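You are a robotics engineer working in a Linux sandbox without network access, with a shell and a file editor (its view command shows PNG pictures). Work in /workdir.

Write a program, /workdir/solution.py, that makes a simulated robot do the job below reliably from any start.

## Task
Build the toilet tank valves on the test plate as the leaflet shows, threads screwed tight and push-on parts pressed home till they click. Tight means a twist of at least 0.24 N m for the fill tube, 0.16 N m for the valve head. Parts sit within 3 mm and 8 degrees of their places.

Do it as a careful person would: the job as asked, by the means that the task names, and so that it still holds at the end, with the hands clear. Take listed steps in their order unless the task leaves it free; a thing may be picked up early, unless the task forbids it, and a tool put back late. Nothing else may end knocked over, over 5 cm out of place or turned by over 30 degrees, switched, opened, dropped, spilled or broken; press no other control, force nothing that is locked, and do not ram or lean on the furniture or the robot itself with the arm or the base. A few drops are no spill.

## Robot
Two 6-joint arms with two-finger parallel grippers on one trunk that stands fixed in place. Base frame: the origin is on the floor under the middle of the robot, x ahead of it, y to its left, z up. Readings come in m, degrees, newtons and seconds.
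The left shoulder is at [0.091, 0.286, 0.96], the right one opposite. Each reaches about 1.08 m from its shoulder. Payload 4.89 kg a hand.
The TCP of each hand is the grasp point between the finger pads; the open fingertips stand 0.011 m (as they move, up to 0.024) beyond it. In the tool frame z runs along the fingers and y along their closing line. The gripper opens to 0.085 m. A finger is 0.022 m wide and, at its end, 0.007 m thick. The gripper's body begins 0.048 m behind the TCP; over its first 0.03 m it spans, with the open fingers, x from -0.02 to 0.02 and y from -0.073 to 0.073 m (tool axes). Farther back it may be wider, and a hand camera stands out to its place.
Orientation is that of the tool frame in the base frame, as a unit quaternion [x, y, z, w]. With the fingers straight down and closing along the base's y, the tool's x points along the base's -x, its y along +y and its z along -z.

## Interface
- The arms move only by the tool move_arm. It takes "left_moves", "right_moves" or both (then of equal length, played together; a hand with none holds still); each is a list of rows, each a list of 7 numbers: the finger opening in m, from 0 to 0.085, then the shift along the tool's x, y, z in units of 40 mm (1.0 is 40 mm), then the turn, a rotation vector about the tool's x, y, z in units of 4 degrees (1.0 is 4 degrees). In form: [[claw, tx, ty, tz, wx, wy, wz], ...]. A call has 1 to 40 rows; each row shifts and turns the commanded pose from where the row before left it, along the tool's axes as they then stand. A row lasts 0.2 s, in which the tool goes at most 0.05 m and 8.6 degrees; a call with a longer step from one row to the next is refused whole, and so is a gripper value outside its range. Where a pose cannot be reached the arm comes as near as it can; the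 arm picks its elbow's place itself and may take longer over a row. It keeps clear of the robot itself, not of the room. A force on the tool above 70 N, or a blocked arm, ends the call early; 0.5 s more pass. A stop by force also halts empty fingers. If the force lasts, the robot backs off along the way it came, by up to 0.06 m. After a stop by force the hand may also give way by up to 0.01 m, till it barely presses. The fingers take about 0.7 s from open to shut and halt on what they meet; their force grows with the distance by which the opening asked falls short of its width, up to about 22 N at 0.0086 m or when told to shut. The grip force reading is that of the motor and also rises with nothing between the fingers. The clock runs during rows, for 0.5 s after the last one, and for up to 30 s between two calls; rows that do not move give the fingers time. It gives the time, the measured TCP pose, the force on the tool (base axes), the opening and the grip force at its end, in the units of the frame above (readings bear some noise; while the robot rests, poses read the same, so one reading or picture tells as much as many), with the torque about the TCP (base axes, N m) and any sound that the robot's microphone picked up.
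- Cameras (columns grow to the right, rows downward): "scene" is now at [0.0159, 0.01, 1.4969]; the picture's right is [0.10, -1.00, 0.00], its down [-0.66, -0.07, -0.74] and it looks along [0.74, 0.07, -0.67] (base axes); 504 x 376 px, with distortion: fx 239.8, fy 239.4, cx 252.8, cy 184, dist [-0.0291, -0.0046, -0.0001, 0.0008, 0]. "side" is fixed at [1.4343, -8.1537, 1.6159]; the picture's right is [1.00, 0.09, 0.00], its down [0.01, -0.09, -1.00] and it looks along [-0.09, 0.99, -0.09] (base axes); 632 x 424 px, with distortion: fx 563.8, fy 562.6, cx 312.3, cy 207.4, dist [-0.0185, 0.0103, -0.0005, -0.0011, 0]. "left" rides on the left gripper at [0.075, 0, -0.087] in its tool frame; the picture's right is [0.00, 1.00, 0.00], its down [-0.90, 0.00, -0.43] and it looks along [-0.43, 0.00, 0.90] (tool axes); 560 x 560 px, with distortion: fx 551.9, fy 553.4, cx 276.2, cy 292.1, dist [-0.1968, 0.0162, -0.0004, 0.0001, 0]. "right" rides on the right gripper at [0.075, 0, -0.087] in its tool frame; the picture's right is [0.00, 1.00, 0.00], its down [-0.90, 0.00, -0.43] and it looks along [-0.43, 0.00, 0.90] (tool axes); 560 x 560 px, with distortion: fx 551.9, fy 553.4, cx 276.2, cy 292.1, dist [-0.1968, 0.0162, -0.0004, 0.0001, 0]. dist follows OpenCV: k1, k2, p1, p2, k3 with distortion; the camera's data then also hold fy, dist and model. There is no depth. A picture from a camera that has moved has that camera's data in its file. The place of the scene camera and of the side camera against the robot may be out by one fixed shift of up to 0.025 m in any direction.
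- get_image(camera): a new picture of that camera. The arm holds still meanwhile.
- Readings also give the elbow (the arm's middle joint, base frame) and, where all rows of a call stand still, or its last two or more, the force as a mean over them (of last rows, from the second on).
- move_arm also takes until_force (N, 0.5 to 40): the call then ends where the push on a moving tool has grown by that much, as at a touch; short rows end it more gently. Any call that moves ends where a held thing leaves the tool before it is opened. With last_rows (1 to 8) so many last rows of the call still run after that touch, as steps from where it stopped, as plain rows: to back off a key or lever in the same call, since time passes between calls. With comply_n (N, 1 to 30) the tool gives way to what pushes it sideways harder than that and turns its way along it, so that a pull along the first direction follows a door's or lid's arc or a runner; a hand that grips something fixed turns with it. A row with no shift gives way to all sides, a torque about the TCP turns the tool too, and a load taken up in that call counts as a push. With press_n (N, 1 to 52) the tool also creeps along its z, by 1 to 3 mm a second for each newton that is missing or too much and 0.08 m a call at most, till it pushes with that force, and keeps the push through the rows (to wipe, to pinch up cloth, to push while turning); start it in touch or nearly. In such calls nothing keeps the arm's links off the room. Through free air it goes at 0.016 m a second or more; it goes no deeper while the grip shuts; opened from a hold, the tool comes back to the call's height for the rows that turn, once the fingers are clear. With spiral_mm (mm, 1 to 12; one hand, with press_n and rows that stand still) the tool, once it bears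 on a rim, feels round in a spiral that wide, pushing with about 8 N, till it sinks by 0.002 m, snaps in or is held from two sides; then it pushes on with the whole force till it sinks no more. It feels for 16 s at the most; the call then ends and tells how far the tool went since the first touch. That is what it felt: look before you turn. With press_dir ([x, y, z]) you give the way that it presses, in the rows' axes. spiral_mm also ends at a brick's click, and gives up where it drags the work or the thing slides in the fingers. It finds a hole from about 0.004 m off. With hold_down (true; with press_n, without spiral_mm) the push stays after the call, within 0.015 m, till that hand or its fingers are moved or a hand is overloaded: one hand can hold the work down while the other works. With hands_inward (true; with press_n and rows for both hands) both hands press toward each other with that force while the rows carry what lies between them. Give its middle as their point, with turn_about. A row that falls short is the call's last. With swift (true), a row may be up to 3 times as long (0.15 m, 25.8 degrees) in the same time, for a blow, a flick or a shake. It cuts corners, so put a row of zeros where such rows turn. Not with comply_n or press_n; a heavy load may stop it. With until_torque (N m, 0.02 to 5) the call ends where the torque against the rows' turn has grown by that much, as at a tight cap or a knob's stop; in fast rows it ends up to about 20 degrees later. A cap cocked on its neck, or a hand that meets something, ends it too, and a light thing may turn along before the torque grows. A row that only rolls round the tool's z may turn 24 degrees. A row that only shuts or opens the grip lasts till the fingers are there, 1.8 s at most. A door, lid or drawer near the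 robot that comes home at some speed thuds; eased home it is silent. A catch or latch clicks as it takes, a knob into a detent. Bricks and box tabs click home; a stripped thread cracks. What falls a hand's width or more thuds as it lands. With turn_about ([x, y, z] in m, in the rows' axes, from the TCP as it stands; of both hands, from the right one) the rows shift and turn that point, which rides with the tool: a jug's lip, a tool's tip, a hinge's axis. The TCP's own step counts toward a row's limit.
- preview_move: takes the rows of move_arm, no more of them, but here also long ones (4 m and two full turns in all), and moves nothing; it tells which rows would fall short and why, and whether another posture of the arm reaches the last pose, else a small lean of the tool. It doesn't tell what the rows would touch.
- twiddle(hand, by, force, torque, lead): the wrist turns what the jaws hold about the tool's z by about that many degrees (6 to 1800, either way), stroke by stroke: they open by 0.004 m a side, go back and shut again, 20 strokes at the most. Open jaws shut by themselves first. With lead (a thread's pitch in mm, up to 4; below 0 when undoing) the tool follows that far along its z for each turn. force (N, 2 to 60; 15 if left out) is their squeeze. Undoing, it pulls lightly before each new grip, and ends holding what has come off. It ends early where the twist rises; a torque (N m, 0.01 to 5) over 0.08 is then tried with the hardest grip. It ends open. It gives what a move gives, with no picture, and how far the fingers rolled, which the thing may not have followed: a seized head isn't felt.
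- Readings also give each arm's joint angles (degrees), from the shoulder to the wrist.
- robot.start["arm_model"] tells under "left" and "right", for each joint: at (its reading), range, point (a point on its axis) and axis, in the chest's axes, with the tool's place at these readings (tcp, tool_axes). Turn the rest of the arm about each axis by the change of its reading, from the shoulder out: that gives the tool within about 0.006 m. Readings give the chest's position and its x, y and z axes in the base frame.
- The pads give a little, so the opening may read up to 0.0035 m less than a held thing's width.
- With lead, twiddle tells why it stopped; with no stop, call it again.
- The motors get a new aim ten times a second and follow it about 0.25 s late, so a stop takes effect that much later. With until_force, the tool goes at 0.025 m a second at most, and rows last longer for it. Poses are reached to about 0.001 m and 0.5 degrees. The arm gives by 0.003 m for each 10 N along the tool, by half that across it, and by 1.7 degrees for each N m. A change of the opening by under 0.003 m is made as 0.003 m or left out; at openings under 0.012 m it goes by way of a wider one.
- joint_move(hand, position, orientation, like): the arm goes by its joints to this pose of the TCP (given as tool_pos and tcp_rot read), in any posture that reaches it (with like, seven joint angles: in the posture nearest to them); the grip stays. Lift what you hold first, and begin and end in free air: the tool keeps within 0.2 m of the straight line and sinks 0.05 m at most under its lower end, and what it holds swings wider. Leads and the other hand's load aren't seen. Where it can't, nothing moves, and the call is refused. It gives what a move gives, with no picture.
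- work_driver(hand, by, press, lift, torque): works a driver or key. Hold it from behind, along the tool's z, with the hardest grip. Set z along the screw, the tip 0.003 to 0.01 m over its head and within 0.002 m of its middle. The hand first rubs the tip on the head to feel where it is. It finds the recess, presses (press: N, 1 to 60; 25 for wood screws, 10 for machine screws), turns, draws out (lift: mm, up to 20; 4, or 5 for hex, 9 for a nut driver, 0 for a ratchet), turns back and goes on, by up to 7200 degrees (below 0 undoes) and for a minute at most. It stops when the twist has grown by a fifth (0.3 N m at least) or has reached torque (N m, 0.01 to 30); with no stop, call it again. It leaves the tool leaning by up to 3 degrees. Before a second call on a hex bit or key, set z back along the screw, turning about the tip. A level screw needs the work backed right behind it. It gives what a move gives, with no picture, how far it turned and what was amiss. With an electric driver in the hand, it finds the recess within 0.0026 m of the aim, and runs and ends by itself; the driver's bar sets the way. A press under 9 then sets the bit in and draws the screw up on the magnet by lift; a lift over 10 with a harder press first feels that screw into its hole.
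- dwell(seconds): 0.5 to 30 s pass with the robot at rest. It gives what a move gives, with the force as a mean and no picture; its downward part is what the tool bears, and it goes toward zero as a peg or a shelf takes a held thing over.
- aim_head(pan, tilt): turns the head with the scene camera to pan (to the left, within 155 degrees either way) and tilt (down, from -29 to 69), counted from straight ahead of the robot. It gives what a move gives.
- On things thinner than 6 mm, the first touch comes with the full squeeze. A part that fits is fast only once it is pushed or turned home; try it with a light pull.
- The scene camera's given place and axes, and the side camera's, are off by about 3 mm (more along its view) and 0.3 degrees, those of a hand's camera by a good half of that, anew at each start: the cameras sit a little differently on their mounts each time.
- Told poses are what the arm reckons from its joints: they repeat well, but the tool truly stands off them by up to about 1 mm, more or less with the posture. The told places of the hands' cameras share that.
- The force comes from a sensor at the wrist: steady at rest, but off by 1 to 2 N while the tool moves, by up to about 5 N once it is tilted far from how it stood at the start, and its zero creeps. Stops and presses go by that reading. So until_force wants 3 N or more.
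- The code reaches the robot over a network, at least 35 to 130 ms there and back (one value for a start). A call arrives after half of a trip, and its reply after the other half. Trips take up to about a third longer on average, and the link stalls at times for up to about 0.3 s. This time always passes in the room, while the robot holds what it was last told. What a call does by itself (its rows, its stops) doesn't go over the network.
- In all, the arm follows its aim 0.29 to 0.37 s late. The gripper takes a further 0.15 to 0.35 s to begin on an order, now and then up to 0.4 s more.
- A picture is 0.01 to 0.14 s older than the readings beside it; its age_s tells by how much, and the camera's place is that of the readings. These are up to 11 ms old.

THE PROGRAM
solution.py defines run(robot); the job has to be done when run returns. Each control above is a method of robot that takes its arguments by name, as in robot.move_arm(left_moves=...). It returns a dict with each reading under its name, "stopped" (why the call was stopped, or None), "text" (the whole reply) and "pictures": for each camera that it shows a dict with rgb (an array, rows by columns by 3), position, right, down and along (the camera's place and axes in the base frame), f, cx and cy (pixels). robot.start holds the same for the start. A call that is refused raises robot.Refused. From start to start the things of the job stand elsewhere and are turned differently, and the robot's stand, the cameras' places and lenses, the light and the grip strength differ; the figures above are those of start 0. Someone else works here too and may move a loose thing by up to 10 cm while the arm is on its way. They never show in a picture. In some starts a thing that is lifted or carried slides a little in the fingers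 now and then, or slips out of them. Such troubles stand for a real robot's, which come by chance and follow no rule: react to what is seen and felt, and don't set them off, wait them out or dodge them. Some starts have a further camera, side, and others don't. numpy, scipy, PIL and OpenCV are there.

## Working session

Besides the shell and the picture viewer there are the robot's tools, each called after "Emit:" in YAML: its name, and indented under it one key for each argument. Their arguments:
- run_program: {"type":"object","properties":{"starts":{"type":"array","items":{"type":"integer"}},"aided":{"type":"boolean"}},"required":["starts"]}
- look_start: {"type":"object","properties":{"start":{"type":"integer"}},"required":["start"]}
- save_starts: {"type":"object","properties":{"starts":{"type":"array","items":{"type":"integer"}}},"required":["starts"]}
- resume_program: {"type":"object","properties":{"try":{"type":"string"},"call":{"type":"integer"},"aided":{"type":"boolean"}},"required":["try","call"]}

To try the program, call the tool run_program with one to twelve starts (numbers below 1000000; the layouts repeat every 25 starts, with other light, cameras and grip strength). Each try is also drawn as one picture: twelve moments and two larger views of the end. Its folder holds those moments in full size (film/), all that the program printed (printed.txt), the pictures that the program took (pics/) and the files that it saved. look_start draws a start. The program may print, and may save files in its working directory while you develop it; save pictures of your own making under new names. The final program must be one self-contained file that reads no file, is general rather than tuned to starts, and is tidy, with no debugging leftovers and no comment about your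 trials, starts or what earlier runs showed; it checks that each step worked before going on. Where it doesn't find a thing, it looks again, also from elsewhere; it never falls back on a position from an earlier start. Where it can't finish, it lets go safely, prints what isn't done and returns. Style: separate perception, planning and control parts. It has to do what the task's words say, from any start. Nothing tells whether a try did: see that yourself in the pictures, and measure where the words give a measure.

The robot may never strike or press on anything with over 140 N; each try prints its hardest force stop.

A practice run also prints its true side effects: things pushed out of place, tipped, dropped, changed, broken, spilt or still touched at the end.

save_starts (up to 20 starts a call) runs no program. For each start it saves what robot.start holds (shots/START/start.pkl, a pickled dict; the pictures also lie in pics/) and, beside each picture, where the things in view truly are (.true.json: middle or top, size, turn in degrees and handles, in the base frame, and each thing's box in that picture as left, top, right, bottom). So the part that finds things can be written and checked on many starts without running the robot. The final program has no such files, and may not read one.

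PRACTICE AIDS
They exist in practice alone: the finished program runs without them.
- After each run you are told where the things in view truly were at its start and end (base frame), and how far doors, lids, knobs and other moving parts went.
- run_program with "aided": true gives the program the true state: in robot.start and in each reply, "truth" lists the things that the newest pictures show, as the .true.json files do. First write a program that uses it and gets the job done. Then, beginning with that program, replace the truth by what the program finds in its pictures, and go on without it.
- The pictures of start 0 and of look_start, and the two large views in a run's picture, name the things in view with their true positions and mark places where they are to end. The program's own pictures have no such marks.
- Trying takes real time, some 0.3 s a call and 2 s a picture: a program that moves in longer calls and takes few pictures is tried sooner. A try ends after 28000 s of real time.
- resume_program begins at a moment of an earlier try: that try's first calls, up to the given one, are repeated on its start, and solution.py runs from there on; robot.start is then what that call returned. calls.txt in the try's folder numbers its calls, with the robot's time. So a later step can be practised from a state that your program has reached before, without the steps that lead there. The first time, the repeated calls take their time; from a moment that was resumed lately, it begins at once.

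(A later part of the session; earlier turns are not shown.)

```bash
cd /workdir && cat src/00_head.py src/10_things.py
```

```text
"""Builds the toilet tank valves on the test plate, in the order of the leaflet.

The file has five parts: the things (sizes of the parts and fixtures), perception
(finding them in the hand cameras' pictures), planning (grasps and paths), control
(moves and skills of a hand) and the job itself.
Lengths are in m, angles in degrees, places in the robot's base frame.
"""
import re
from collections import Counter
from contextlib import suppress
from dataclasses import dataclass, field
from functools import cached_property, lru_cache
from itertools import chain

import cv2
import numpy as np
from scipy.sparse import csgraph, csr_matrix
from scipy.spatial import KDTree
from scipy.spatial.transform import Rotation

UP = np.array([0.0, 0.0, 1.0])
SIDES = ("left", "right")


class Trouble(Exception):
    """A step did not go as planned; the message says how."""


class Missing(Trouble):
    """A part is nowhere to be seen."""


class OutOfReach(Trouble):
    """No hand can get to where it would have to be."""


def unit(v):
    return v / np.maximum(np.linalg.norm(v, axis=-1, keepdims=True), 1e-12)


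def level(heading):
    """Horizontal unit vector(s) of a heading."""
    a = np.radians(heading)
    return np.stack([np.cos(a), np.sin(a), np.zeros_like(a)], -1)


def tilted(tilt, step):
    """Unit vectors all round at a tilt from upright, about a step apart."""
    sine, cosine = np.sin(np.radians(tilt)), np.cos(np.radians(tilt))
    return level(np.linspace(0, 360, max(round(360 * sine / step), 1), endpoint=False)) * sine + UP * cosine


def heading_of(v):
    return np.degrees(np.arctan2(v[..., 1], v[..., 0]))


def rotation(vector):
    return Rotation.from_rotvec(vector).as_matrix()


def turn_between(a, b):
    """The smallest rotation that takes direction a to direction b."""
    normal = np.cross(a, b + (1e-9, 2e-9, 3e-9))
    return rotation(unit(normal) * np.arctan2(np.linalg.norm(normal), a @ b))


def angle_between(a, b):
    return float(np.degrees(np.arctan2(np.linalg.norm(np.cross(a, b)), a @ b)))


@dataclass
class Pose:
    """Where a round part is: the middle of its underside, and its axis."""
    base: np.ndarray
    axis: np.ndarray = field(default_factory=UP.copy)

    @property
    def way(self):
        return "upright" if self.axis[2] > 0.7 else "inverted" if self.axis[2] < -0.7 else "lying"

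    def at(self, height):
        return self.base + height * self.axis

    def matches(self, other, within):
        return np.linalg.norm(self.base - other.base) < within and angle_between(self.axis, other.axis) < 15

    def raised(self, by):
        return Pose(self.base + by * UP, self.axis)


@dataclass
class Frame:
    """A place with axes (the columns of a rotation matrix): a tool pose or a fixture."""
    origin: np.ndarray
    axes: np.ndarray

    def outer(self, points):
        return self.origin + np.asarray(points) @ self.axes.T

    def inner(self, points):
        return (np.asarray(points) - self.origin) @ self.axes

    def carry(self, pose):
        return Pose(self.outer(pose.base), self.axes @ pose.axis)

    def relate(self, pose):
        return Pose(self.inner(pose.base), pose.axis @ self.axes)

    def compose(self, other):
        return Frame(self.outer(other.origin), self.axes @ other.axes)

    def shifted(self, by):
        return Frame(self.origin + by, self.axes)

    def matches(self, other):
        return np.linalg.norm(self.origin - other.origin) < 0.04 and self.axes[:, 0] @ other.axes[:, 0] > 0.98


def fixture(origin, heading):
    return Frame(np.array(origin, float), rotation(np.radians(heading) * UP))


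# ======================================================================================
# The things
# ======================================================================================

class Solid:
    """A body of revolution: the corners (radius, height, in mm) of half its cross-section.

    They run from the underside outwards, up the outside and back over the top.
    `marks` are further circles that show on it.
    """

    def __init__(self, *corners, marks=()):
        self.corners = np.array(corners, float) / 1000
        self.marks = np.array(marks, float).reshape(-1, 2) / 1000
        self.radius, self.height = self.corners.max(0)
        self.reach = np.hypot(self.radius, self.height / 2)     # from its middle to its farthest point
        self.sides = np.roll(self.corners, -1, 0) - self.corners
        self.normals = unit(self.sides[:, ::-1] * (1, -1))
        self.sections = [(max(r, r + dr), h, h + dh) for (r, h), (dr, dh) in zip(self.corners, self.sides) if dh > 0]
        self.tops = [(r, h) for (r, h), (dr, dh) in zip(self.corners, self.sides) if dh == 0 and dr < -0.0045]

    def clearance(self, tilt):
        """How high its middle is over what it rests on, with its axis tilted that far from upright."""
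        tilt = np.radians(tilt)
        return ((self.corners - (0, self.height / 2)) @ [np.sin(tilt), -np.cos(tilt)]).max(0)

    def tilt(self, way):
        """The tilt of its axis as it rests in a way."""
        level_tilts = np.arange(82, 98, 0.25)
        return {"upright": 0.0, "inverted": 180.0, "lying": level_tilts[self.clearance(level_tilts).argmin()]}[way]

    def engulfs(self, points, depth):
        """Which points (in a frame at its base, z along its axis) lie that deep inside its outer walls."""
        out, up = np.hypot(points[:, 0], points[:, 1]), points[:, 2]
        return np.any([(out < radius - depth) & (up > max(low, depth)) & (up < min(high, self.height - depth))
                       for radius, low, high in self.sections], 0)


@dataclass(frozen=True, eq=False)
class Part:
    """A round part, and how it is fitted. Heights of the fit count from the plate's top."""
    name: str
    colour: str
    solid: Solid
    width: float            # diameter where the fingers take it
    band: tuple             # heights between which they take it
    station: str
    entry: float            # height of its underside where it first meets its seat
    home: float             # height of its underside when it is fitted
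    sunk: float = 0.0       # how much of it is then out of the fingers' reach
    leeway: float = 0.005   # if it stops higher than this over where it should, it has landed on a rim
    laid_out: str = "upright"   # how it rests at first
    soft: bool = False
    reversible: bool = False    # it is the same either way up
    racked: bool = False    # it waits on a peg of the rack
    clicks: bool = False    # it is pushed on till it clicks
    twist: float = 0.0      # torque (N m) to screw it tight with; 0 if it has no thread

    @property
    def height(self):
        return self.solid.height

    @property
    def radius(self):
        return self.solid.radius

    @property
    def slender(self):
        return self.height > 5 * self.radius

    def middle(self, pose):
        return pose.at(self.height / 2)

    def apart(self, pose, other):
        return np.linalg.norm(self.middle(pose) - self.middle(other))

    def surface(self, pose):
        """Points that outline it at a pose."""
        ring = level(np.arange(0.0, 360, 45)) @ turn_between(UP, pose.axis).T
        return np.concatenate([pose.at(height) + radius * ring for radius, low, high in self.solid.sections
                               for height in np.linspace(low, high, 2 + int((high - low) / 0.025))])

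    def top(self, pose):
        """How high it reaches at a pose."""
        return max(pose.base[2], pose.at(self.height)[2]) + self.radius * np.hypot(*pose.axis[:2])


GASKET = Part("shank gasket", "black",
              Solid((11.8, 0), (21, 0), (21, 7), (19.3, 9.3), (11.8, 9.3)),
              0.041, (0, 0.010), "fill", 0.030, 0.0, soft=True)
FILL_TUBE = Part("fill tube", "grey",
                 Solid((11, 0), (18, 0), (18, 12), (13.5, 12), (13.5, 123), (9.8, 123), (9.8, 135), (7, 135),
                       (7, 20), (11, 20)),
                 0.027, (0.075, 0.100), "fill", 0.030, 0.010, laid_out="lying", twist=0.36)
FLOAT = Part("float cup", "blue",
             Solid((14.1, 0), (27, 0), (28.9, 2), (28.9, 42.6), (26, 48), (14.1, 48)),
             0.056, (0.030, 0.036), "fill", 0.145, 0.022)
HEAD = Part("valve head", "white",
            Solid((11, 0), (22.3, 0), (22.3, 13.6), (19.9, 15), (19.9, 22.5), (19.2, 23.9), (13, 23.9), (13, 21),
                  (0, 21), (0, 12), (11, 12)),
            0.044, (0.001, 0.016), "fill", 0.145, 0.133, leeway=0.003, twist=0.25)
VALVE_SEAL = Part("valve seal", "green",
                  Solid((0, 0), (11.8, 0), (11.8, 10.7), (8.7, 12), (0, 12)),
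                  0.024, (0, 0.012), "fill", 0.159, 0.155, sunk=0.002, soft=True, reversible=True)
CAP = Part("valve cap", "orange",
           Solid((20, 0), (23.8, 0), (23.8, 16.5), (19, 21), (10, 23), (0, 23), (0, 18), (20, 18)),
           0.046, (0.001, 0.018), "fill", 0.167, 0.150, leeway=0.004, clicks=True)
FLUSH_SEAL = Part("flush seal", "red",
                  Solid((18.7, 0), (30, 0), (30, 8.5), (18.7, 8.5)),
                  0.058, (0, 0.010), "flush", 0.020, 0.006, sunk=0.0015, soft=True, reversible=True)
POST = Part("guide post", "black",
            Solid((5, 0), (11.8, 0), (11.8, 8.4), (6.6, 17), (6.6, 113.4), (4.1, 113.4), (4.1, 124.5), (0, 124.5),
                  (0, 12), (5, 12)),
            0.014, (0.075, 0.095), "flush", 0.020, 0.006, racked=True, clicks=True)
CANISTER = Part("flush canister", "white",
                Solid((7.5, 0), (27, 0), (28.2, 1), (28.2, 83), (26, 85.2), (7.5, 85.2),
                      marks=((28.4, 55.5), (28.4, 61))),
                0.055, (0.060, 0.070), "flush", 0.131, 0.016)
KNOB = Part("stop knob", "yellow",
            Solid((5, 0), (13.9, 0), (13.9, 14), (11.6, 16.4), (5, 18), (0, 18), (0, 12), (5, 12)),
            0.028, (0.001, 0.014), "flush", 0.131, 0.119, clicks=True)
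OVERFLOW = Part("overflow tube", "cream",
                Solid((11.3, 0), (13.7, 0), (13.7, 120), (11.3, 120)),
                0.027, (0.085, 0.105), "overflow", 0.022, 0.006, reversible=True, racked=True, clicks=True)
LEAFLET_ORDER = (GASKET, FILL_TUBE, FLOAT, HEAD, VALVE_SEAL, CAP, FLUSH_SEAL, POST, CANISTER, KNOB, OVERFLOW)

# The plate's frame lies in the middle of its top; x points away from its labels, y towards "fill".
PLATE_HALF = (0.053, 0.143)
PLATE_HEIGHT = 0.026
FLANGE_HALF = (0.038, 0.162)
STATION_Y = {"fill": 0.095, "flush": -0.015, "overflow": -0.100}
STATION_SOLID = {"fill": Solid((0, 0), (10.9, 0), (10.9, 27.7), (0, 27.7)),
                 "flush": Solid((0, 0), (35.8, 0), (35.8, 8), (30.7, 8), (30.7, 6), (4.3, 6), (4.3, 18.8), (0, 18.8)),
                 "overflow": Solid((0, 0), (17.7, 0), (17.7, 5), (10.2, 5), (10.2, 19.6), (0, 19.6))}
# The bench that the plate is screwed to, in the plate's frame, and how far an arm may go beside it.
BENCH_X = (-0.25, 0.52)
REACH_X = 0.36              # no hand gets farther back on the bench
BENCH_Y = (-0.63, 0.60)     # where a part can stand, clear of the edges
WALL_Y = 0.715
# The rack's frame lies under the guide post, on the bench; its pegs stand along y.
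RACK_HALF = (0.030, 0.105)
RACK_HEIGHT = 0.008
PEG_Y = (-0.070, 0.0, 0.070)
PEG = Solid((0, 0), (11, 0), (11, 10), (0, 10))
# The leaflet's frame lies in the middle of its lower edge; it leans back along x.
LEAFLET_SIZE = (0.425, 0.300)
LEAFLET_LEAN = 23.0
# The hand, in the tool's frame.
PAD_HALF = 0.011            # half the width of a finger
CAMERA_AT = np.array([0.075, 0.0, -0.087])
CAMERA_PITCH = 25.5         # the hand camera looks this much towards the fingers
WIDEST = 0.085


def fingertip(opening):
    """How far the fingertips stand beyond the TCP; they swing on an arc as they open."""
    return np.sqrt(0.057 ** 2 - (opening / 2 - 0.0055) ** 2) - 0.0326


@dataclass
class World:
    """What is known of the bench."""
    plate: Frame
    rack: Frame = None
    leaflet: Frame = None
    poses: dict = field(default_factory=dict)       # part -> Pose, for all that are not in a hand
    fitted: list = field(default_factory=list)
    fallen: set = field(default_factory=set)        # parts that may have come to rest any way up
    calibrated: bool = False                        # till then the plate's frame is only a rough one
    surveyed: bool = False                          # till then anything may stand on the bench

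    @property
    def bench_z(self):
        return self.plate.origin[2] - PLATE_HEIGHT

    def station(self, name, height=0.0):
        return Pose(self.plate.outer([0, STATION_Y[name], height]))

    def place_of(self, part):
        return self.station(part.station, part.home)

    def beside_plate(self, points):
        """How far points lie outside the plate's outline; below 0 over it."""
        return (abs(self.plate.inner(points)[:, :2]) - PLATE_HALF).max(1)

    def on_seat(self, part, pose):
        """Whether a part at a pose is over its station."""
        return pose.way == "upright" and np.linalg.norm((pose.base - self.place_of(part).base)[:2]) < 0.008

    def entered(self, part, pose):
        """Whether a part at a pose has gone onto its seat, and does not just rest on the rim."""
        x, y, z = pose.base - self.station(part.station, part.entry).base
        return angle_between(pose.axis, UP) < 5 and np.hypot(x, y) < 0.003 and z < -0.002
```

```bash
cd /workdir && cat src/40_control.py src/50_job.py
```

```text
# ======================================================================================
# Control
# ======================================================================================

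class Hand:
    """One hand: turns tool poses into rows, and keeps its readings and what it holds."""

    def __init__(self, robot, side, planner):
        self.robot, self.side, self.planner = robot, side, planner
        self.reading = robot.start
        self.opening = WIDEST               # the opening asked for
        self.clear_opening = WIDEST         # the opening at which the fingers are clear of what they last took
        self.mount = None                   # its camera's true place in the frame of the told one
        self.offset = np.zeros(3)           # what its told places lack to agree with the other hand's
        self.part = self.hold = None        # what it holds, and that part's pose in the tool's frame
        self.clicked = False                # whether a click was heard since this was last cleared

    @property
    def tool(self):
        return Frame(self.reading[self.side + "_tool_pos"] + self.offset,
                     Rotation.from_quat(self.reading[self.side + "_tcp_rot"]).as_matrix())

    @property
    def width(self):
        return self.reading[self.side + "_width"]

    def grips(self, part):
        """Whether the fingers bear on something as wide as a part."""
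        return (self.reading[self.side + "_gripper_force"] > 2
                and part.width - 0.010 < self.width < 2 * part.radius + 0.004)

    def _call(self, control, **arguments):
        """Calls a control of the robot and tells why it was stopped, if it was."""
        try:
            self.reading = getattr(self.robot, control)(**arguments)
        except self.robot.Refused as refusal:
            raise Trouble("the robot refused a move: %s" % refusal) from None
        self.clicked |= bool(re.search(r"heard:.*(snap|click)", self.reading["text"]))
        return self.reading["stopped"]

    def _rows(self, start, goal, step):
        turn = Rotation.from_matrix(start.axes.T @ goal.axes).as_rotvec()
        count = int(np.ceil(max(np.linalg.norm(goal.origin - start.origin) / step,
                                np.degrees(np.linalg.norm(turn)) / 8, 1)))
        shift = start.inner(goal.origin) / count
        return [[float(value) for value in (self.opening, *shift @ rotation(turn * i / count) / 0.04,
                                            *np.degrees(turn) / count / 4)] for i in range(count)]

    def follow(self, legs, wait=0, **options):
        """Goes straight from one to the next of (tool pose, length of a row), then waits some rows."""
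        poses = [self.tool] + [goal for goal, _ in legs]
        rows = [row for start, (goal, step) in zip(poses, legs) for row in self._rows(start, goal, step)]
        rows += [[float(self.opening)] + [0.0] * 6] * wait
        for first in range(0, len(rows), 40):
            stopped = self._call("move_arm", **{self.side + "_moves": rows[first:first + 40]}, **options)
            if stopped:
                return stopped
        return None

    def line(self, goal, step=0.01, **options):
        return self.follow([(goal, step)], **options)

    def travel(self, goal, within=0.012):
        """Goes to a tool pose by a free way, and feels its way down the last stretch."""
        load = None if self.part is None else part_spheres(self.part, self.hold)
        for _ in range(3):
            way, descent = self.planner.path(self.side, self.tool, goal, max(self.width, self.opening), load)
            stopped = self.follow([(tool, 0.04) for tool in way], wait=1)
            if descent and not stopped:
                stopped = self.follow([(tool, 0.04) for tool in descent], until_force=8)
            if self.part is not None and not self.grips(self.part):
                raise Trouble("it left the fingers")
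            if self.blocked(stopped):
                raise Trouble("the %s hand met something: %s" % (self.side, stopped))
            if not stopped and np.linalg.norm(self.tool.origin - goal.origin) < within:
                return
        raise OutOfReach("the %s hand fell short of where it was sent" % self.side)

    @staticmethod
    def blocked(stopped):
        """Whether a call was stopped by something in the way; a soft part that works in the fingers also stops it."""
        return bool(stopped) and "left the tool" not in stopped

    def rise(self, by, step=0.012, **options):
        return self.line(self.planner.arms[self.side].within_reach(self.tool.shifted(by * UP)), step, **options)

    def grip(self, opening):
        self.opening = opening
        if self.follow([], wait=1):
            self.follow([], wait=4)

    def release(self, opening):
        self.grip(opening)
        self.part = self.hold = None

    def press(self, force, rows=5, **options):
        """Pushes straight down with a force."""
        return self.follow([], wait=rows, press_n=force, press_dir=[float(v) for v in -UP @ self.tool.axes], **options)

    def feel_for_seat(self):
        """Feels round with the held part; tells whether it ended between the walls of a seat."""
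        return "held from two sides" in (self.press(8, spiral_mm=5) or "")

    def twiddle(self, by, torque, lead):
        """Turns what is between the jaws; tells whether the twist rose to the torque."""
        stopped = self._call("twiddle", hand=self.side, by=by, force=20, torque=torque, lead=lead)
        self.opening = min(self.width, WIDEST)
        return "rose to the torque" in (stopped or "")

    def view(self, picture=None):
        picture = picture or self.robot.get_image(camera=self.side)["pictures"][self.side]
        return View(dict(picture, position=picture["position"] + self.offset), self.tool, self.width, self.mount)



# ======================================================================================
# The job
# ======================================================================================

ATTEMPTS = 10               # carries that one part may take
THREAD_PITCH = 2            # mm
THREAD_LENGTH = 0.006       # a part rests this much over its place before it is screwed down


class Job:
    """Finds the things, then fetches, fits and checks one part after the other."""

    def __init__(self, robot):
        self.planner = Planner(robot.start)
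        self.hands = {side: Hand(robot, side, self.planner) for side in SIDES}
        self.first_views = [hand.view(robot.start["pictures"][side]) for side, hand in self.hands.items()]
        self.busy = None
        self.world = None
        self.attempts = Counter()
        self.doubted = None     # the pose at which a part last failed to show from right above

    # ---- looking

    def use(self, side):
        """A hand to work with; the other one gets out of its way."""
        for other in self.hands.values():
            if other.side != side:
                self.park(other)
        self.busy = self.hands[side]
        return self.busy

    def park(self, hand):
        rest = self.planner.resting(hand.side)
        if np.linalg.norm(hand.tool.origin - rest.origin) > 0.015:
            hand.travel(rest)

    def look(self, target, distance, earlier=(), **wishes):
        """A view of a point, from another direction than the earlier views."""
        side, tool = self.planner.viewpoint(target, distance, busy=self.busy and self.busy.side,
                                            unlike=[view.camera.axes[:, 2] for view in earlier], **wishes)
        hand = self.use(side)
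        hand.opening = WIDEST
        hand.travel(tool, within=0.06)
        return hand.view()

    def looks(self, targets, distance, **wishes):
        """Views of those points that a hand can look at, one by one."""
        for target in targets:
            try:
                yield self.look(target, distance, **wishes)
            except OutOfReach:
                continue

    def find_fixture(self):
        """Finds the plate: for certain in one view, or at the same place in two."""
        hunches = []
        for view in chain(self.first_views, self.looks(self.planner.search_targets(), 0.52)):
            plate, score = find_plate(view)
            if score > FAINT:
                hunches.append((score, plate))
                alike = [(merit, other) for merit, other in hunches if plate.matches(other)]
                score, plate = max(alike, key=lambda hunch: hunch[0])
                if score > (SEEN if len(alike) > 1 else CERTAIN):
                    self.world = self.planner.world = World(plate)
                    return
        raise Trouble("the test plate was not found")

    def calibrate(self, side):
        """From views all round: the plate as a hand has it, and how the camera sits on that hand."""
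        plate, views, merit = self.world.plate, [], CERTAIN if self.world.calibrated else SEEN
        while len(views) < 7:
            views.append(self.look(plate.origin, 0.27, views, sides=(side,), ignore=("plate", *STATION_Y)))
            if merit < CERTAIN:
                closer, score = find_plate(views[-1])
                if score > merit and plate.matches(closer):
                    plate, merit = closer, score
            if len(views) >= 4:
                plate, mount, score = calibrate(views, plate)
                if score > (CLEAR if len(views) < 7 else SEEN):
                    return plate, mount
        raise Trouble("the %s camera does not show the plate clearly" % side)

    def survey(self):
        """Finds the plate, brings both hands' cameras into agreement on it, and charts the bench."""
        self.find_fixture()
        world, left, right = self.world, self.hands["left"], self.hands["right"]
        world.plate, right.mount = self.calibrate("right")
        world.calibrated = True
        plate, left.mount = self.calibrate("left")
        left.offset = world.plate.origin - plate.origin
        views = list(self.looks(self.planner.survey_targets(), 0.46))
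        world.leaflet = find_leaflet(views, world.plate)
        if world.leaflet is None:
            views += self.looks(self.planner.survey_targets(), 0.46, pitch=45)
            world.leaflet = find_leaflet(views, world.plate)
        doubtful = chart(views, world)
        world.rack, world.surveyed = find_rack(world), True
        for part, hunches in doubtful.items():
            with suppress(Missing):
                self.find(part, chain(hunches, self.guesses(part, world.plate.origin)))
        world.rack = world.rack or find_rack(world)

    def guesses(self, part, near):
        """Poses that a part may have: the one it had, then what shows around a point, then all over the bench."""
        world = self.world
        if part in world.poses:
            yield world.poses[part]
        targets = [near] + sorted(self.planner.survey_targets(), key=lambda at: np.linalg.norm(at - near))
        for pitch, distance in ((15, 0.40), (40, 0.36)):
            for view in self.looks(targets, distance, pitch=pitch):
                notice(view, world)
                found = search(part, view, world, anyhow=True)[:2]
                if showing([view], part, world.place_of(part)):
                    found.append(seated_pose(part, [view], world))
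                for sighting in best_first(found):
                    if sighting.score > (FAINT if pitch < 40 else HUNCH):
                        if sighting.pose.way != part.laid_out:
                            world.fallen.add(part)
                        yield sighting.pose

    def inspect(self, part, pose):
        """The sighting of a loose part at or near a pose, and the close views that it rests on."""
        world, tried, views = self.world, [], []
        best, wary = Sighting(pose, 0.0), part in world.fallen or self.attempts[part] != 1
        with suppress(OutOfReach):
            while len(views) < 3 and len(tried) - len(views) < 2:
                world.poses[part] = best.pose
                tried.append(self.look(part.middle(best.pose), 0.27, tried, ignore=(part.name,)))
                del world.poses[part]
                notice(tried[-1], world)
                sighting = locate(part, best.pose, views + tried[-1:], world)
                if sighting.score > FAINT:
                    best, views = sighting, views + tried[-1:]
                    if sighting.score > CLEAR and (len(views) > 1 or not wary):
                        break
        world.poses.pop(part, None)
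        confirmed = len(views) > 1 or (best.score > CLEAR and not wary)
        return Sighting(best.pose, best.score if confirmed else 0.0), views

    def find(self, part, guesses):
        """Follows up guesses till a part is seen for sure, or else takes the best; gives the close views of it."""
        known, tried, best, best_views = self.world.poses.get(part), [], Sighting(None, 0.0), []
        for pose in guesses:
            if sum(pose.matches(other, 0.01) for other in tried) < 2:
                tried.append(pose)
                sighting, views = self.inspect(part, pose)
                if sighting.score > best.score:
                    best, best_views = sighting, views
                expected = part not in self.world.fallen or known and best.pose and best.pose.matches(known, 0.015)
                if best.score > (GOOD if expected else CLEAR):
                    break
        if best.score < SEEN:
            raise Missing("the %s was not found" % part.name)
        self.world.poses[part] = best.pose
        return best_views

    # ---- handling

    def check_hold(self, hand):
        """Makes sure that the hand still has its part, and measures how the part sits in the fingers."""
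        if not hand.grips(hand.part):
            raise Trouble("it left the fingers")
        sighting = held_pose(hand.part, hand.hold, hand.view())
        if sighting.score < FAINT:
            raise Trouble("it does not sit in the fingers as it should")
        hand.hold = sighting.pose

    def approach(self, hand, part, transfer, views):
        """Goes over a part and sees that it is still there; gives the tool pose to grasp it."""
        world, hold = self.world, transfer.grasp.hold(part)
        pose, cover = world.poses[part], others(world, part)

        def over(by):
            tool = tool_for(hold, pose, transfer.axes)
            return self.planner.arms[hand.side].within_reach(tool.shifted((part.top(pose) + by - tool.origin[2]) * UP))

        hand.opening = hand.clear_opening = transfer.opening
        hand.travel(over(0.04))
        view = hand.view()
        if showing([view], part, pose) and (self.doubted is None or part.apart(self.doubted, pose) > 0.003):
            sighting = refine(part, pose, [view], cover)
            if sighting.score < FAINT or part.apart(sighting.pose, pose) > 0.004:
                self.doubted = pose
                raise Trouble("it is no longer where it was")
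            pose = world.poses[part] = refine(part, pose, views + [view], cover).pose
        hand.line(over(0.03))
        return tool_for(hold, pose, transfer.axes)

    def take(self, part, transfer, views):
        """Grasps a part and lifts it clear."""
        world, hand = self.world, self.use(transfer.side)
        tool = self.approach(hand, part, transfer, views)
        hand.follow([(tool.shifted(0.004 * UP), 0.005), (tool, 0.002)], until_force=6)
        if np.linalg.norm(hand.tool.origin - tool.origin) > 0.004:
            raise Trouble("the fingers met something on their way down")
        hand.grip(part.width - 0.0075 if part.soft else 0.0)
        if not hand.grips(part):
            raise Trouble("the fingers did not close on it")
        pose, lift = world.poses[part], 0.03
        hold = hand.tool.relate(pose)
        hold.base[1] -= (hold.at(transfer.grasp.height))[1]
        if world.on_seat(part, pose):
            lift = max(lift, world.station(part.station, part.entry + 0.01).base[2] - pose.base[2])
        if hand.blocked(hand.rise(lift, 0.005, until_force=12)):
            raise Trouble("it does not come away")
        hand.part, hand.hold = part, hold
        del world.poses[part]
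        self.check_hold(hand)
        return hand

    def bring(self, hand, spot, rise):
        """Carries the held part over a spot (None: its place); gives the tool pose and the opening to let go with."""
        goal = spot or self.world.place_of(hand.part)
        for _ in range(3):
            axes, opening = self.planner.placing(hand.side, hand.part, hand.hold, spot)
            hand.travel(tool_for(hand.hold, goal.raised(rise), axes))
            self.check_hold(hand)
            if angle_between(axes @ hand.hold.axis, goal.axis) < 4:
                return tool_for(hand.hold, goal, axes), opening
        raise Trouble("it keeps turning in the fingers")

    def put_down(self, hand, spot):
        """Sets the held part down on the bench."""
        part = hand.part
        tool, opening = self.bring(hand, spot, 0.025)
        hand.follow([(tool.shifted(0.004 * UP), 0.005), (tool.shifted(-0.010 * UP), 0.002)], until_force=4)
        if not hand.grips(part):
            raise Trouble("it left the fingers")
        hand.release(opening)
        self.world.poses[part] = spot
        hand.rise(0.06)

    def insert(self, hand):
        """Lowers the held part onto its seat, feeling for the way in where it lands on a rim."""
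        part, place = hand.part, self.world.place_of(hand.part)
        rest = THREAD_LENGTH * bool(part.twist)

        def height():
            return hand.tool.carry(hand.hold).base[2] - place.base[2]

        walled = 0
        for attempt in range(5):
            if attempt == 3 and part.soft:
                hand.grip(hand.opening + 0.003)     # squeezed out of round, it may not fit
            elif attempt:
                walled += hand.feel_for_seat()
            legs = [(height() - 0.010, 0.002), (rest + 0.004, 0.005), (rest - 0.008, 0.002)]
            hand.follow([(hand.tool.shifted((to - height()) * UP), step) for to, step in legs
                         if rest - 0.009 < to < height()], until_force=4)
            if not hand.grips(part):
                raise Trouble("it left the fingers")
            if hand.clicked or height() < rest + part.leeway * (2 if walled >= 2 else 1):
                return
        raise Trouble("it does not go onto its seat")

    def seat(self, hand):
        """Puts the held part on its seat; tells whether it has clicked home there."""
        part, entry = hand.part, hand.part.entry - hand.part.home
        tool, opening = self.bring(hand, None, entry + 0.010)
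        hand.line(tool.shifted((entry + 0.005) * UP), 0.004)
        hand.clicked = False
        self.insert(hand)
        for force in (15, 21):
            if part.clicks and not hand.clicked:
                hand.press(force)
        hand.release(opening)
        self.world.poses[part] = self.world.place_of(part).raised(THREAD_LENGTH * bool(part.twist))
        hand.rise(0.05)
        return hand.clicked

    def push_home(self, part):
        """Presses on a part's top with the fingertips till it clicks."""
        opening = 0.014 if part is OVERFLOW else 0.0
        side, tool = self.planner.from_above(self.world.place_of(part).at(part.height + 0.020), opening)
        hand = self.use(side)
        hand.opening = opening
        hand.travel(tool)
        hand.clicked = False
        hand.line(tool.shifted(-0.027 * UP), 0.002, until_force=4)
        for force in (22, 30, 38):
            if not hand.clicked:
                hand.press(force)
        hand.rise(0.04)
        if not hand.clicked:
            raise Trouble("it did not click")

    def screw(self, part):
        """Turns a part down its thread till the twist has risen to its torque."""
        rest = self.world.place_of(part).raised(THREAD_LENGTH)
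        grip = part.band[1] - 0.005 if part.slender else part.band[0] + 0.002
        side, tool = self.planner.from_above(rest.at(grip), part.width)
        hand = self.use(side)
        hand.opening = open_width(part)
        hand.travel(tool)
        hand.line(tool)
        if not any(hand.twiddle(720, part.twist, THREAD_PITCH) for _ in range(3)):
            raise Trouble("it did not come tight")
        hand.rise(0.05)

    def sits(self, part):
        """Looks whether a part sits at its place."""
        world, views, place = self.world, [], self.world.place_of(part)
        while len(views) < 3:
            views.append(self.look(part.middle(place), 0.25, views, pitch=40, ignore=self.planner.supports(part)))
            sighting = max((seated_pose(part, views[first:], world) for first in {0, len(views) - 1}),
                           key=lambda sighting: sighting.score)
            if sighting.score > (SEEN if len(views) < 3 else FAINT):
                world.poses[part] = sighting.pose
                if np.linalg.norm(sighting.pose.base - place.base) < 0.003:
                    return True
        return False

    def free_hand(self):
        """Lets the busy hand put down or let go of what it has, and back off."""
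        hand, world, part = self.busy, self.world, self.busy.part
        if part is not None and hand.grips(part):
            hand.rise(0.02)
            with suppress(Trouble):
                self.put_down(hand, self.planner.spare_spot(hand.side, part, hand.hold, hand.tool.origin))
                return
        if part is not None:
            world.fallen.add(part)
            if hand.grips(part):
                hand.line(hand.tool.shifted((world.bench_z - hand.tool.origin[2]) * UP), 0.005, until_force=4)
        hand.release(max(hand.opening, hand.clear_opening))
        hand.rise(0.06)

    def make_room(self, part):
        """Moves a loose part that keeps the fingers from a part out of the way."""
        for other in self.planner.hindrances(part):
            views = self.find(other, self.guesses(other, self.world.poses[part].base))
            transfer = self.planner.transfer(other, aside=True)
            if transfer:
                self.put_down(self.take(other, transfer, views), transfer.spot)
                return
        raise OutOfReach("no hand has room to take it")

    def carry(self, part, near):
        """Finds a part and takes it one step on: to a handier spot, or to its place, where it is made fast."""
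        world, clicked = self.world, False
        views = self.find(part, self.guesses(part, near))
        pose, fallen = world.poses[part], part in world.fallen
        if part is CAP and fallen and not world.on_seat(part, pose) and not self.sits(VALVE_SEAL):
            world.fallen.add(world.fitted.pop())        # the falling cap has knocked the seal out of its recess
            return
        if not (world.entered(part, pose) and (fallen or part.twist)):
            transfer = self.planner.transfer(part)
            if transfer is None:
                self.make_room(part)
                return
            hand = self.take(part, transfer, views)
            if transfer.spot:
                self.put_down(hand, transfer.spot)
                return
            clicked = self.seat(hand)
        world.fallen.discard(part)
        if part.clicks and not clicked:
            self.push_home(part)
        if part.twist:
            self.screw(part)
        if not self.sits(part):
            raise Trouble("it does not sit at its place")
        world.fitted.append(part)

    def build(self):
        """Fits the parts in their order, with new attempts after trouble."""
        world, near = self.world, self.world.plate.origin
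        while len(world.fitted) < len(LEAFLET_ORDER):
            part = LEAFLET_ORDER[len(world.fitted)]
            self.attempts[part] += 1
            if self.attempts[part] > ATTEMPTS:
                raise Trouble("the %s could not be fitted" % part.name)
            try:
                self.carry(part, world.poses[part].base if part in world.poses else near)
            except Missing:
                raise
            except Trouble as trouble:
                print("%s: %s" % (part.name, trouble))
                near = self.busy.tool.origin * (1, 1, 0) + world.bench_z * UP
                self.free_hand()

    def clear_hands(self):
        for hand in sorted(self.hands.values(), key=lambda hand: hand is not self.busy):
            with suppress(Trouble):
                self.park(hand)


def run(robot):
    job = Job(robot)
    try:
        job.survey()
        job.build()
    except Trouble as trouble:
        done = job.world.fitted if job.world else ()
        print("Stopped: %s." % trouble)
        print("Not fitted: %s." % ", ".join(part.name for part in LEAFLET_ORDER if part not in done))
    job.clear_hands()
```

```bash
cd /workdir && cat tools/lib.py tools/dev.py tools/build.sh; ls runs | tail -30
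```

```text
import sys,glob,pickle,os,time,json
sys.path.insert(0,'/workdir/tools')
from mont import mont
exec(''.join(open('/workdir/'+f).read() for f in ['src/00_head.py','src/10_things.py','src/20_perception.py','src/30_planning.py','tools/dev.py']))
np.set_printoptions(suppress=True,linewidth=200,precision=2)
PARTS={p.name:p for p in LEAFLET_ORDER}
def recs(pat):
    for f in sorted(glob.glob('/workdir/runs/%s/v*.pkl'%pat)):
        d=pickle.load(open(f,'rb'))
        if d['side'] in SIDES: d['f']=f; d['run']=f.split('/')[-2]; yield d
def view_of(d,mount=None):
    p=dict(d['pic']); p['rgb']=cv2.imread(d['f'][:-3]+'png')[...,::-1].copy(); r=d['read']; s=d['side']
    return View(p,Frame(np.array(r[s+'_tool_pos'],float),Rotation.from_quat(r[s+'_tcp_rot']).as_matrix()),r[s+'_width'],mount)
def draw(v,items,zoom=1,crop=None,mask=False,gamma=0.6):
    im=((v.rgb[...,::-1]/255.)**gamma*255).astype(np.uint8).copy()
    if mask: im[~v.free]=im[~v.free]//2+np.array([0,0,90],np.uint8)
    c0=0
    if crop is not None:
        c=v.project(crop[0]); r=crop[1]; c0=complex(int(c.real)-r,int(c.imag)-r)
        im=cv2.warpAffine(im,np.array([[1,0,-c0.real],[0,1,-c0.imag]]),(2*r,2*r))
    im=cv2.resize(im,None,fx=zoom,fy=zoom,interpolation=cv2.INTER_CUBIC)
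    for solid,pose in items:
        P,T,S=seen_outline(v,solid,pose)
        for q in v.project(P):
            q=(q-c0+0.5+0.5j)*zoom-0.5-0.5j; cv2.circle(im,(int(round(q.real*8)),int(round(q.imag*8))),10,(255,0,255),-1,cv2.LINE_AA,3)
    return im[::-1,::-1].copy()
def true_plate(run):
    for d in recs(run):
        t=d['truth'].get('guide post')
        if t:
            p=t['centre']; hd=t['yaw']+90; return fixture(fixture([p[0],p[1],0.74],hd).outer([-0.05,-0.32,0.026]),hd)
def start_views(s):
    st=pickle.load(open('/workdir/shots/%d/start.pkl'%s,'rb'))
    return {k:View(st['pictures'][k],Frame(np.array(st[k+'_tool_pos'],float),Rotation.from_quat(st[k+'_tcp_rot']).as_matrix()),st[k+'_width']) for k in SIDES}
def start_truth(s):
    T={}
    for f in glob.glob(f'/workdir/shots/{s}/pics/*.true.json'):
        for t in json.load(open(f))['things']: T[t['name']]=t
    return T
def replay(run):
    """plate and a view maker with the mounts as the run had them"""
    import re
    cache='/workdir/runs/%s/mounts.pk'%run
    if not os.path.exists(cache):
        log=open('/workdir/runs/%s/log.txt'%run).read(); ms=re.findall(r'calibrate \S+ \[(.*?)\] (\S+) \[(.*?)\]',log)
        ds=[d for d in recs(run) if d['tag']=='plate']; M={}
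        for side,m in (('right',ms[0]),('left',ms[-1])):
            p,mt,_=calibrate([view_of(d) for d in ds if d['side']==side],fixture(np.array(m[0].split(),float)/1e3,float(m[1])))
            M[side]=(p.origin,p.axes,mt.origin,mt.axes)
        pickle.dump(M,open(cache,'wb'))
    M=pickle.load(open(cache,'rb')); plate=Frame(*M['right'][:2])
    def mk(d):
        s=d['side']; off=plate.origin-M[s][0]
        d=dict(d,pic=dict(d['pic'],position=np.array(d['pic']['position'])+off),read=dict(d['read'],**{s+'_tool_pos':np.array(d['read'][s+'_tool_pos'])+off}))
        return view_of(d,Frame(*M[s][2:]))
    return plate,mk
import pickle as _pk, time as _time
class Spy:
    """logs calls, keeps the truth"""
    def __init__(s,robot,quiet=False):
        s._r=robot; s.start=robot.start; s.Refused=robot.Refused; s.truth={}; s.last=robot.start; s.n=0; s.quiet=quiet; s.tag=''
        s._tr(robot.start)
    def _tr(s,r):
        s.now={t['name']:t for t in r.get('truth',[])}; s.truth.update(s.now)
    def __getattr__(s,name):
        def call(**kw):
            s.n+=1
            r=getattr(s._r,name)(**kw)
            if name=='get_image':
                s._tr(r)
                p=dict(r['pictures'][kw['camera']]); rgb=p.pop('rgb')
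                cv2.imwrite('v%03d.png'%s.n,rgb[...,::-1])
                _pk.dump({'pic':p,'side':kw['camera'],'read':{k:v for k,v in s.last.items() if k not in('pictures','truth','text')},'truth':s.now,'tag':s.tag},open('v%03d.pkl'%s.n,'wb'))
                return r
            if 'time' not in r: return r
            s.last=r
            side=kw.get('hand') or ('left' if 'left_moves' in kw else 'right')
            extra=[l for l in r['text'].split('\n') if not l.startswith(('time','left_','right_','chest','head pan','left joints','right joints','stopped')) and l!=r['stopped']]
            opts={k:v for k,v in kw.items() if not k.endswith('_moves') and k not in('hand','press_dir')}
            if (not s.quiet or opts or r['stopped'] or extra) and (s.quiet!=2 or name=='twiddle' or extra or (r['stopped'] and 'until_force' not in kw)):
                print('  #%d %.0fs'%(s.n,r['time']),side[0],len(kw.get(side+'_moves',[])),opts or '',r[side+'_tool_pos'],'F',r[side+'_ft_force'],'Tz',r[side+'_torque'][2],'w',r[side+'_width'],r[side+'_gripper_force'],(r['stopped'] or '').replace('the force on the tool changed by as much as was asked','FORCE').replace('stopped in ','').split('; the commanded')[0][:160],extra or '')
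            return r
        return call
def true_pose(t,part):
    c=np.array(t['centre'],float); tl=np.radians(t['tilt']); ax=level(float(t['yaw']))*np.sin(tl)+UP*np.cos(tl)
    if t['tilt']<1: c[2]=t['foot_top_z'][0]+part.height/2
    return Pose(c-ax*part.height/2,ax)
def true_world(T):
    p=np.array(T['guide post']['centre']); o=np.array(T['overflow tube']['centre'])
    hd=T['guide post']['yaw']+90; rack=fixture([p[0],p[1],0.74],hd)
    w=World(fixture(rack.outer([-0.05,-0.32,0.026]),hd),rack)
    w.leaflet=fixture(w.plate.outer([0.24,-0.1,-0.026]),hd)
    w.surveyed=w.calibrated=True
    for part in LEAFLET_ORDER: w.poses[part]=true_pose(T[part.name],part)
    return w
#!/bin/bash
cd /workdir
if [ "$1" = final ]; then cat src/*.py > solution.py; else cat src/*.py tools/dev.py tools/trace.py "$@" > solution.py; fi
python -m py_compile solution.py && wc -l solution.py
030_start64
030_start65
030_start66
030_start67
030_start68
030_start69
031_start70
031_start71
031_start72
031_start73
031_start74
031_start75
031_start76
031_start77
031_start78
031_start79
031_start80
031_start81
032_start82
032_start83
032_start84
032_start85
032_start86
032_start87
032_start88
032_start89
032_start90
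032_start91
032_start92
032_start93
```

```bash
cd /workdir && cat tools/trace.py; grep -n -i -B2 -A25 "canister" runs/032_start91/log.txt | sed -n 1,120p | cut -c1-260
```

```text
# ---- dev tracing
import builtins as _b, traceback as _tb, sys as _sys
np.set_printoptions(suppress=True,linewidth=250,precision=1)
_LOG=open('log.txt','w'); _S={}
def log(*a): _b.print(*a,file=_LOG,flush=True)
def print(*a):
    log(*a)
    if not str(a[0]).startswith('  #'): _b.print('#%d'%_S['r'].n,*a)
def _terr(part,pose):
    t=_S['r'].now.get(part.name)
    if t is None or pose is None: return ''
    return 'err %s tilt %s'%((pose.at(part.height/2)-t['centre'])*1e3,t['tilt'])
def _wrap(obj,name,before=None,after=None):
    d=globals() if obj is None else None
    f=d[name] if d else getattr(obj,name)
    def g(*a,**k):
        if before: before(*a,**k)
        r=f(*a,**k)
        if after: after(r,*a,**k)
        return r
    if d: d[name]=g
    else: setattr(obj,name,g)
def _tag(t): _S['r'].tag=t
_wrap(Job,'find_fixture',lambda j:_tag('search'))
_wrap(Job,'calibrate',lambda j,s:_tag('plate'),lambda r,j,s:_tag('survey'))
_wrap(None,'find_plate',None,lambda r,v:log('find_plate %.2f'%r[1],None if r[0] is None else r[0].origin*1e3))
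_wrap(None,'calibrate',None,lambda r,*a:log('calibrate %.2f'%r[2],r[0].origin*1e3,'%.2f'%heading_of(r[0].axes[:,0]),r[1].origin*1e3))
def _chart(r,vs,w):
    log('chart leaflet',w.leaflet and w.plate.inner(w.leaflet.origin)*1e3,'rack',w.rack is not None)
    for p in LEAFLET_ORDER:
        t=_S['r'].truth.get(p.name)
        if p not in w.poses: print('CHART missing',p.name)
        elif t and np.linalg.norm(w.poses[p].at(p.height/2)-t['centre'])>0.008: print('CHART wrong',p.name)
_wrap(None,'chart',None,_chart)
_wrap(Job,'find',lambda j,p,n:(_tag('close '+p.name),log('== find',p.name,'#%d'%_S['r'].n)),lambda r,j,p,n:log(' found',len(r),'views score %.2f'%refine(p,j.world.poses[p],r,others(j.world,p)).score,j.world.plate.inner(j.world.poses[p].base)*1e3,j.world.poses[p].axis*100,_terr(p,j.world.poses[p])))
_wrap(Job,'take',lambda j,p,t,v:(_tag('hover '+p.name),log(' take',t.side,'tilt %d h %.0f x %.0f d %.0f'%(t.grasp.tilt,t.grasp.height*1e3,t.grasp.across*1e3,t.grasp.depth*1e3),'open %.0f'%(t.opening*1e3),'spot',t.spot and (j.world.plate.inner(t.spot.base)*1e3,t.spot.axis*100),'cost %.1f'%t.cost)))
_wrap(Job,'check_hold',lambda j,h:_tag(('over ' if _S.get('ins') else 'lifted ')+h.part.name))
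_wrap(Job,'bring',lambda j,h,*a:_S.update(ins=1),lambda *a:_S.update(ins=0))
_wrap(Job,'insert',None,lambda r,j,h:log(' inserted',(h.tool.carry(h.hold).base-j.world.place_of(h.part).base)*1e3))
_wrap(Job,"free_hand",lambda j:_S.update(ins=0))
_wrap(None,'locate',None,lambda r,p,g,vs,w:log(' locate %.2f'%r.score,len(vs),r.pose and (w.plate.inner(r.pose.base)*1e3,r.pose.axis*100),_terr(p,r.pose)))
_wrap(None,'held_pose',None,lambda r,p,h,v:log(' held %.2f'%r.score,'moved',(r.pose.base-h.base)*1e3,'%.1f'%angle_between(r.pose.axis,h.axis),_terr(p,v.tool.carry(r.pose))))
_wrap(Job,'sits',lambda j,p:_tag('fitted '+p.name))
_wrap(Job,'push_home',lambda j,p:print('PUSH from top',p.name))
_wrap(None,'seated_pose',None,lambda r,p,vs,w:log(' seated %.2f'%r.score,None if r.pose is None else (r.pose.base-w.place_of(p).base)*1e3,_terr(p,r.pose)))
def _press(h,f,rows=5,**k):
    if 'spiral_mm' in k:
        w=h.planner.world; log('SPIRAL',h.part.name,(h.tool.carry(h.hold).base-w.place_of(h.part).base)*1e3)
_wrap(Hand,'press',_press)
def _notice0(v,w): _S['n']=dict(w.poses)
def _notice1(r,v,w):
    for p in w.poses:
        if w.poses.get(p) is not _S['n'].get(p): (print if p.apart(w.poses[p],_S['n'][p])>0.008 else log)('NOTICE',p.name,w.plate.inner(w.poses[p].base)*1e3,_S['n'].get(p) and w.plate.inner(_S['n'][p].base)*1e3,_terr(p,w.poses[p]))
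_wrap(None,'notice',_notice0,_notice1)
def _find0(j,p,g): _S['k']=j.world.poses.get(p)
def _find1(r,j,p,g):
    k=_S['k']
    if k is not None and j.attempts[p]==1 and p.apart(k,j.world.poses[p])>0.004: print('SHIFTED',p.name,'%.0f'%(p.apart(k,j.world.poses[p])*1e3))
_wrap(Job,'find',_find0,_find1)
_run=run
def run(robot):
    _S['r']=Spy(robot,True)
    try: _run(_S['r'])
    except Exception: print(_tb.format_exc()[-900:])
    print('END %.0fs'%_S['r'].last['time'])
126-  #208 664s l 5 {'press_n': 21} [0.8166, -0.1307, 0.8795] F [-4.6, 5.2, 20.5] Tz 0.0 w 0.0141 34.1  ['heard: snap']
127- seated 0.79 [ 0.3  0.2 -0.8] 
128:== find flush canister #212
129- locate 0.84 1 (array([-124. ,  -82.5,  -26. ]), array([ -0.,  -0., 100.])) 
130- found 1 views score 0.84 [-124.   -82.5  -26. ] [ -0.  -0. 100.] 
131- take right tilt 0 h 70 x 0 d 12 open 71 spot None cost 0.1
132-  #217 684s r 1 {'until_force': 8} [0.6951, -0.2037, 0.8636] F [0.6, 0.0, 1.2] Tz 0.01 w 0.0712 0.0  
133:flush canister: it is no longer where it was
134:== find flush canister #220
135- locate 0.77 1 (array([-110.6,   -9.8,  -26. ]), array([  0.,   0., 100.])) 
136- locate 0.79 2 (array([-110.1,   -9.7,  -26. ]), array([  0.,   0., 100.])) 
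137- found 2 views score 0.78 [-110.1   -9.7  -26. ] [  0.   0. 100.] 
138- take right tilt 0 h 70 x 0 d 12 open 71 spot None cost 0.1
139-  #226 700s r 1 {'until_force': 8} [0.7074, -0.1298, 0.864] F [0.6, 0.3, 0.7] Tz 0.01 w 0.0712 0.1  
140-  #229 705s r 10 {'until_force': 6} [0.7091, -0.1296, 0.8167] F [0.4, 0.0, 0.4] Tz 0.02 w 0.0712 0.1  
141-  #231 709s r 7 {'until_force': 12} [0.709, -0.1296, 0.8465] F [1.1, -0.2, 0.1] Tz 0.0 w 0.0553 31.9  
142- held 0.51 moved [ 0.   0.2 -2.8] 0.0 
143-  #234 714s r 1 {'until_force': 8} [0.8189, -0.135, 0.9807] F [0.8, -0.3, 0.1] Tz 0.02 w 0.0553 31.9  
144- held 0.60 moved [-25.3   0.   -8.7] 23.7 
145-  #237 723s r 1 {'until_force': 8} [0.821, -0.1385, 0.9762] F [0.5, 1.8, 1.5] Tz 0.1 w 0.0553 31.2  
146- held 0.55 moved [ 4.7  0.  14.2] 4.4 
147-  #240 727s r 1 {'until_force': 8} [0.8239, -0.1413, 0.9981] F [1.4, 0.3, 1.5] Tz 0.07 w 0.0553 31.4 row 1 (right hand): FORCE 
148:flush canister: the right hand met something: stopped in row 1 (right hand): the force on the tool changed by as much as was asked; the commanded pose now lies on the row's line, as far along as the tool got
149-  #243 733s r 1 {'until_force': 8} [0.6663, -0.139, 0.8464] F [1.5, -0.3, -0.4] Tz -0.01 w 0.0553 31.4  
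150- held 0.53 moved [0.1 0.  0.1] 0.3 
151-  #245 734s r 13 {'until_force': 4} [0.6666, -0.1392, 0.841] F [1.3, -0.1, 0.7] Tz 0.01 w 0.0553 31.9 row 3 (right hand): FORCE 
152:== find flush canister #247
153- locate 0.90 1 (array([-208.7,  -28. ,  -26. ]), array([  0.,   0., 100.])) 
154- locate 0.84 2 (array([-208.9,  -28.4,  -26. ]), array([  0.,   0., 100.])) 
155- found 2 views score 0.84 [-208.9  -28.4  -26. ] [  0.   0. 100.] 
156- take right tilt 0 h 70 x 0 d 12 open 71 spot None cost 0.1
157-  #253 751s r 1 {'until_force': 8} [0.6094, -0.1489, 0.8643] F [0.2, 0.0, 0.7] Tz 0.03 w 0.0712 0.1  
158-  #256 755s r 10 {'until_force': 6} [0.6099, -0.149, 0.8168] F [0.8, -0.3, 0.7] Tz 0.05 w 0.0712 0.0  
159-  #258 759s r 7 {'until_force': 12} [0.6095, -0.1488, 0.8473] F [0.7, 0.1, -0.6] Tz 0.0 w 0.0568 34.9  
160- held 0.82 moved [-0.   0.1 -0. ] 0.1 
161-  #261 765s r 1 {'until_force': 8} [0.8185, -0.1346, 0.9834] F [0.2, 0.0, 0.6] Tz 0.05 w 0.0568 34.1  
162- held 0.71 moved [0.1 0.2 0.1] 0.1 
163-  #264 773s r 35 {'until_force': 4} [0.8188, -0.1351, 0.8601] F [0.2, 0.8, 1.5] Tz 0.01 w 0.0568 34.5 row 32 (right hand): FORCE 
164- inserted [ 0.2 -0.3  0.9]
165- seated 0.78 [-0.7 -0.8 -0.1] 
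166-== find stop knob #268
167- locate 1.00 1 (array([-163.7, -184.7,  -26. ]), array([  0.,   0., 100.])) 
168- found 1 views score 1.00 [-163.7 -184.7  -26. ] [  0.   0. 100.] 
169- take right tilt 0 h 2 x 0 d 0 open 44 spot None cost 0.0
170-  #272 789s r 4 {'until_force': 8} [0.6552, -0.3048, 0.7971] F [0.1, 0.3, 1.2] Tz 0.02 w 0.0441 0.1  
171-  #275 792s r 7 {'until_force': 6} [0.655, -0.3049, 0.7643] F [0.6, -0.5, 0.9] Tz 0.02 w 0.0441 0.0  
172-  #277 796s r 7 {'until_force': 12} [0.6546, -0.3046, 0.7941] F [0.5, 0.3, 0.5] Tz 0.02 w 0.0279 34.7  
173- held 0.92 moved [-0.1  0.1 -0.1] 0.0 
174-  #280 802s r 2 {'until_force': 8} [0.8177, -0.1357, 0.9306] F [0.8, 0.4, 1.1] Tz 0.02 w 0.0279 34.6  
175- held 0.67 moved [-0.2  0.  -0.1] 0.0 
176-  #283 805s r 14 {'until_force': 4} [0.8185, -0.135, 0.9192] F [0.2, 0.0, 1.3] Tz 0.03 w 0.0279 34.5 row 7 (right hand): FORCE 
177-SPIRAL stop knob [ 0.7  0.3 10.3]
```

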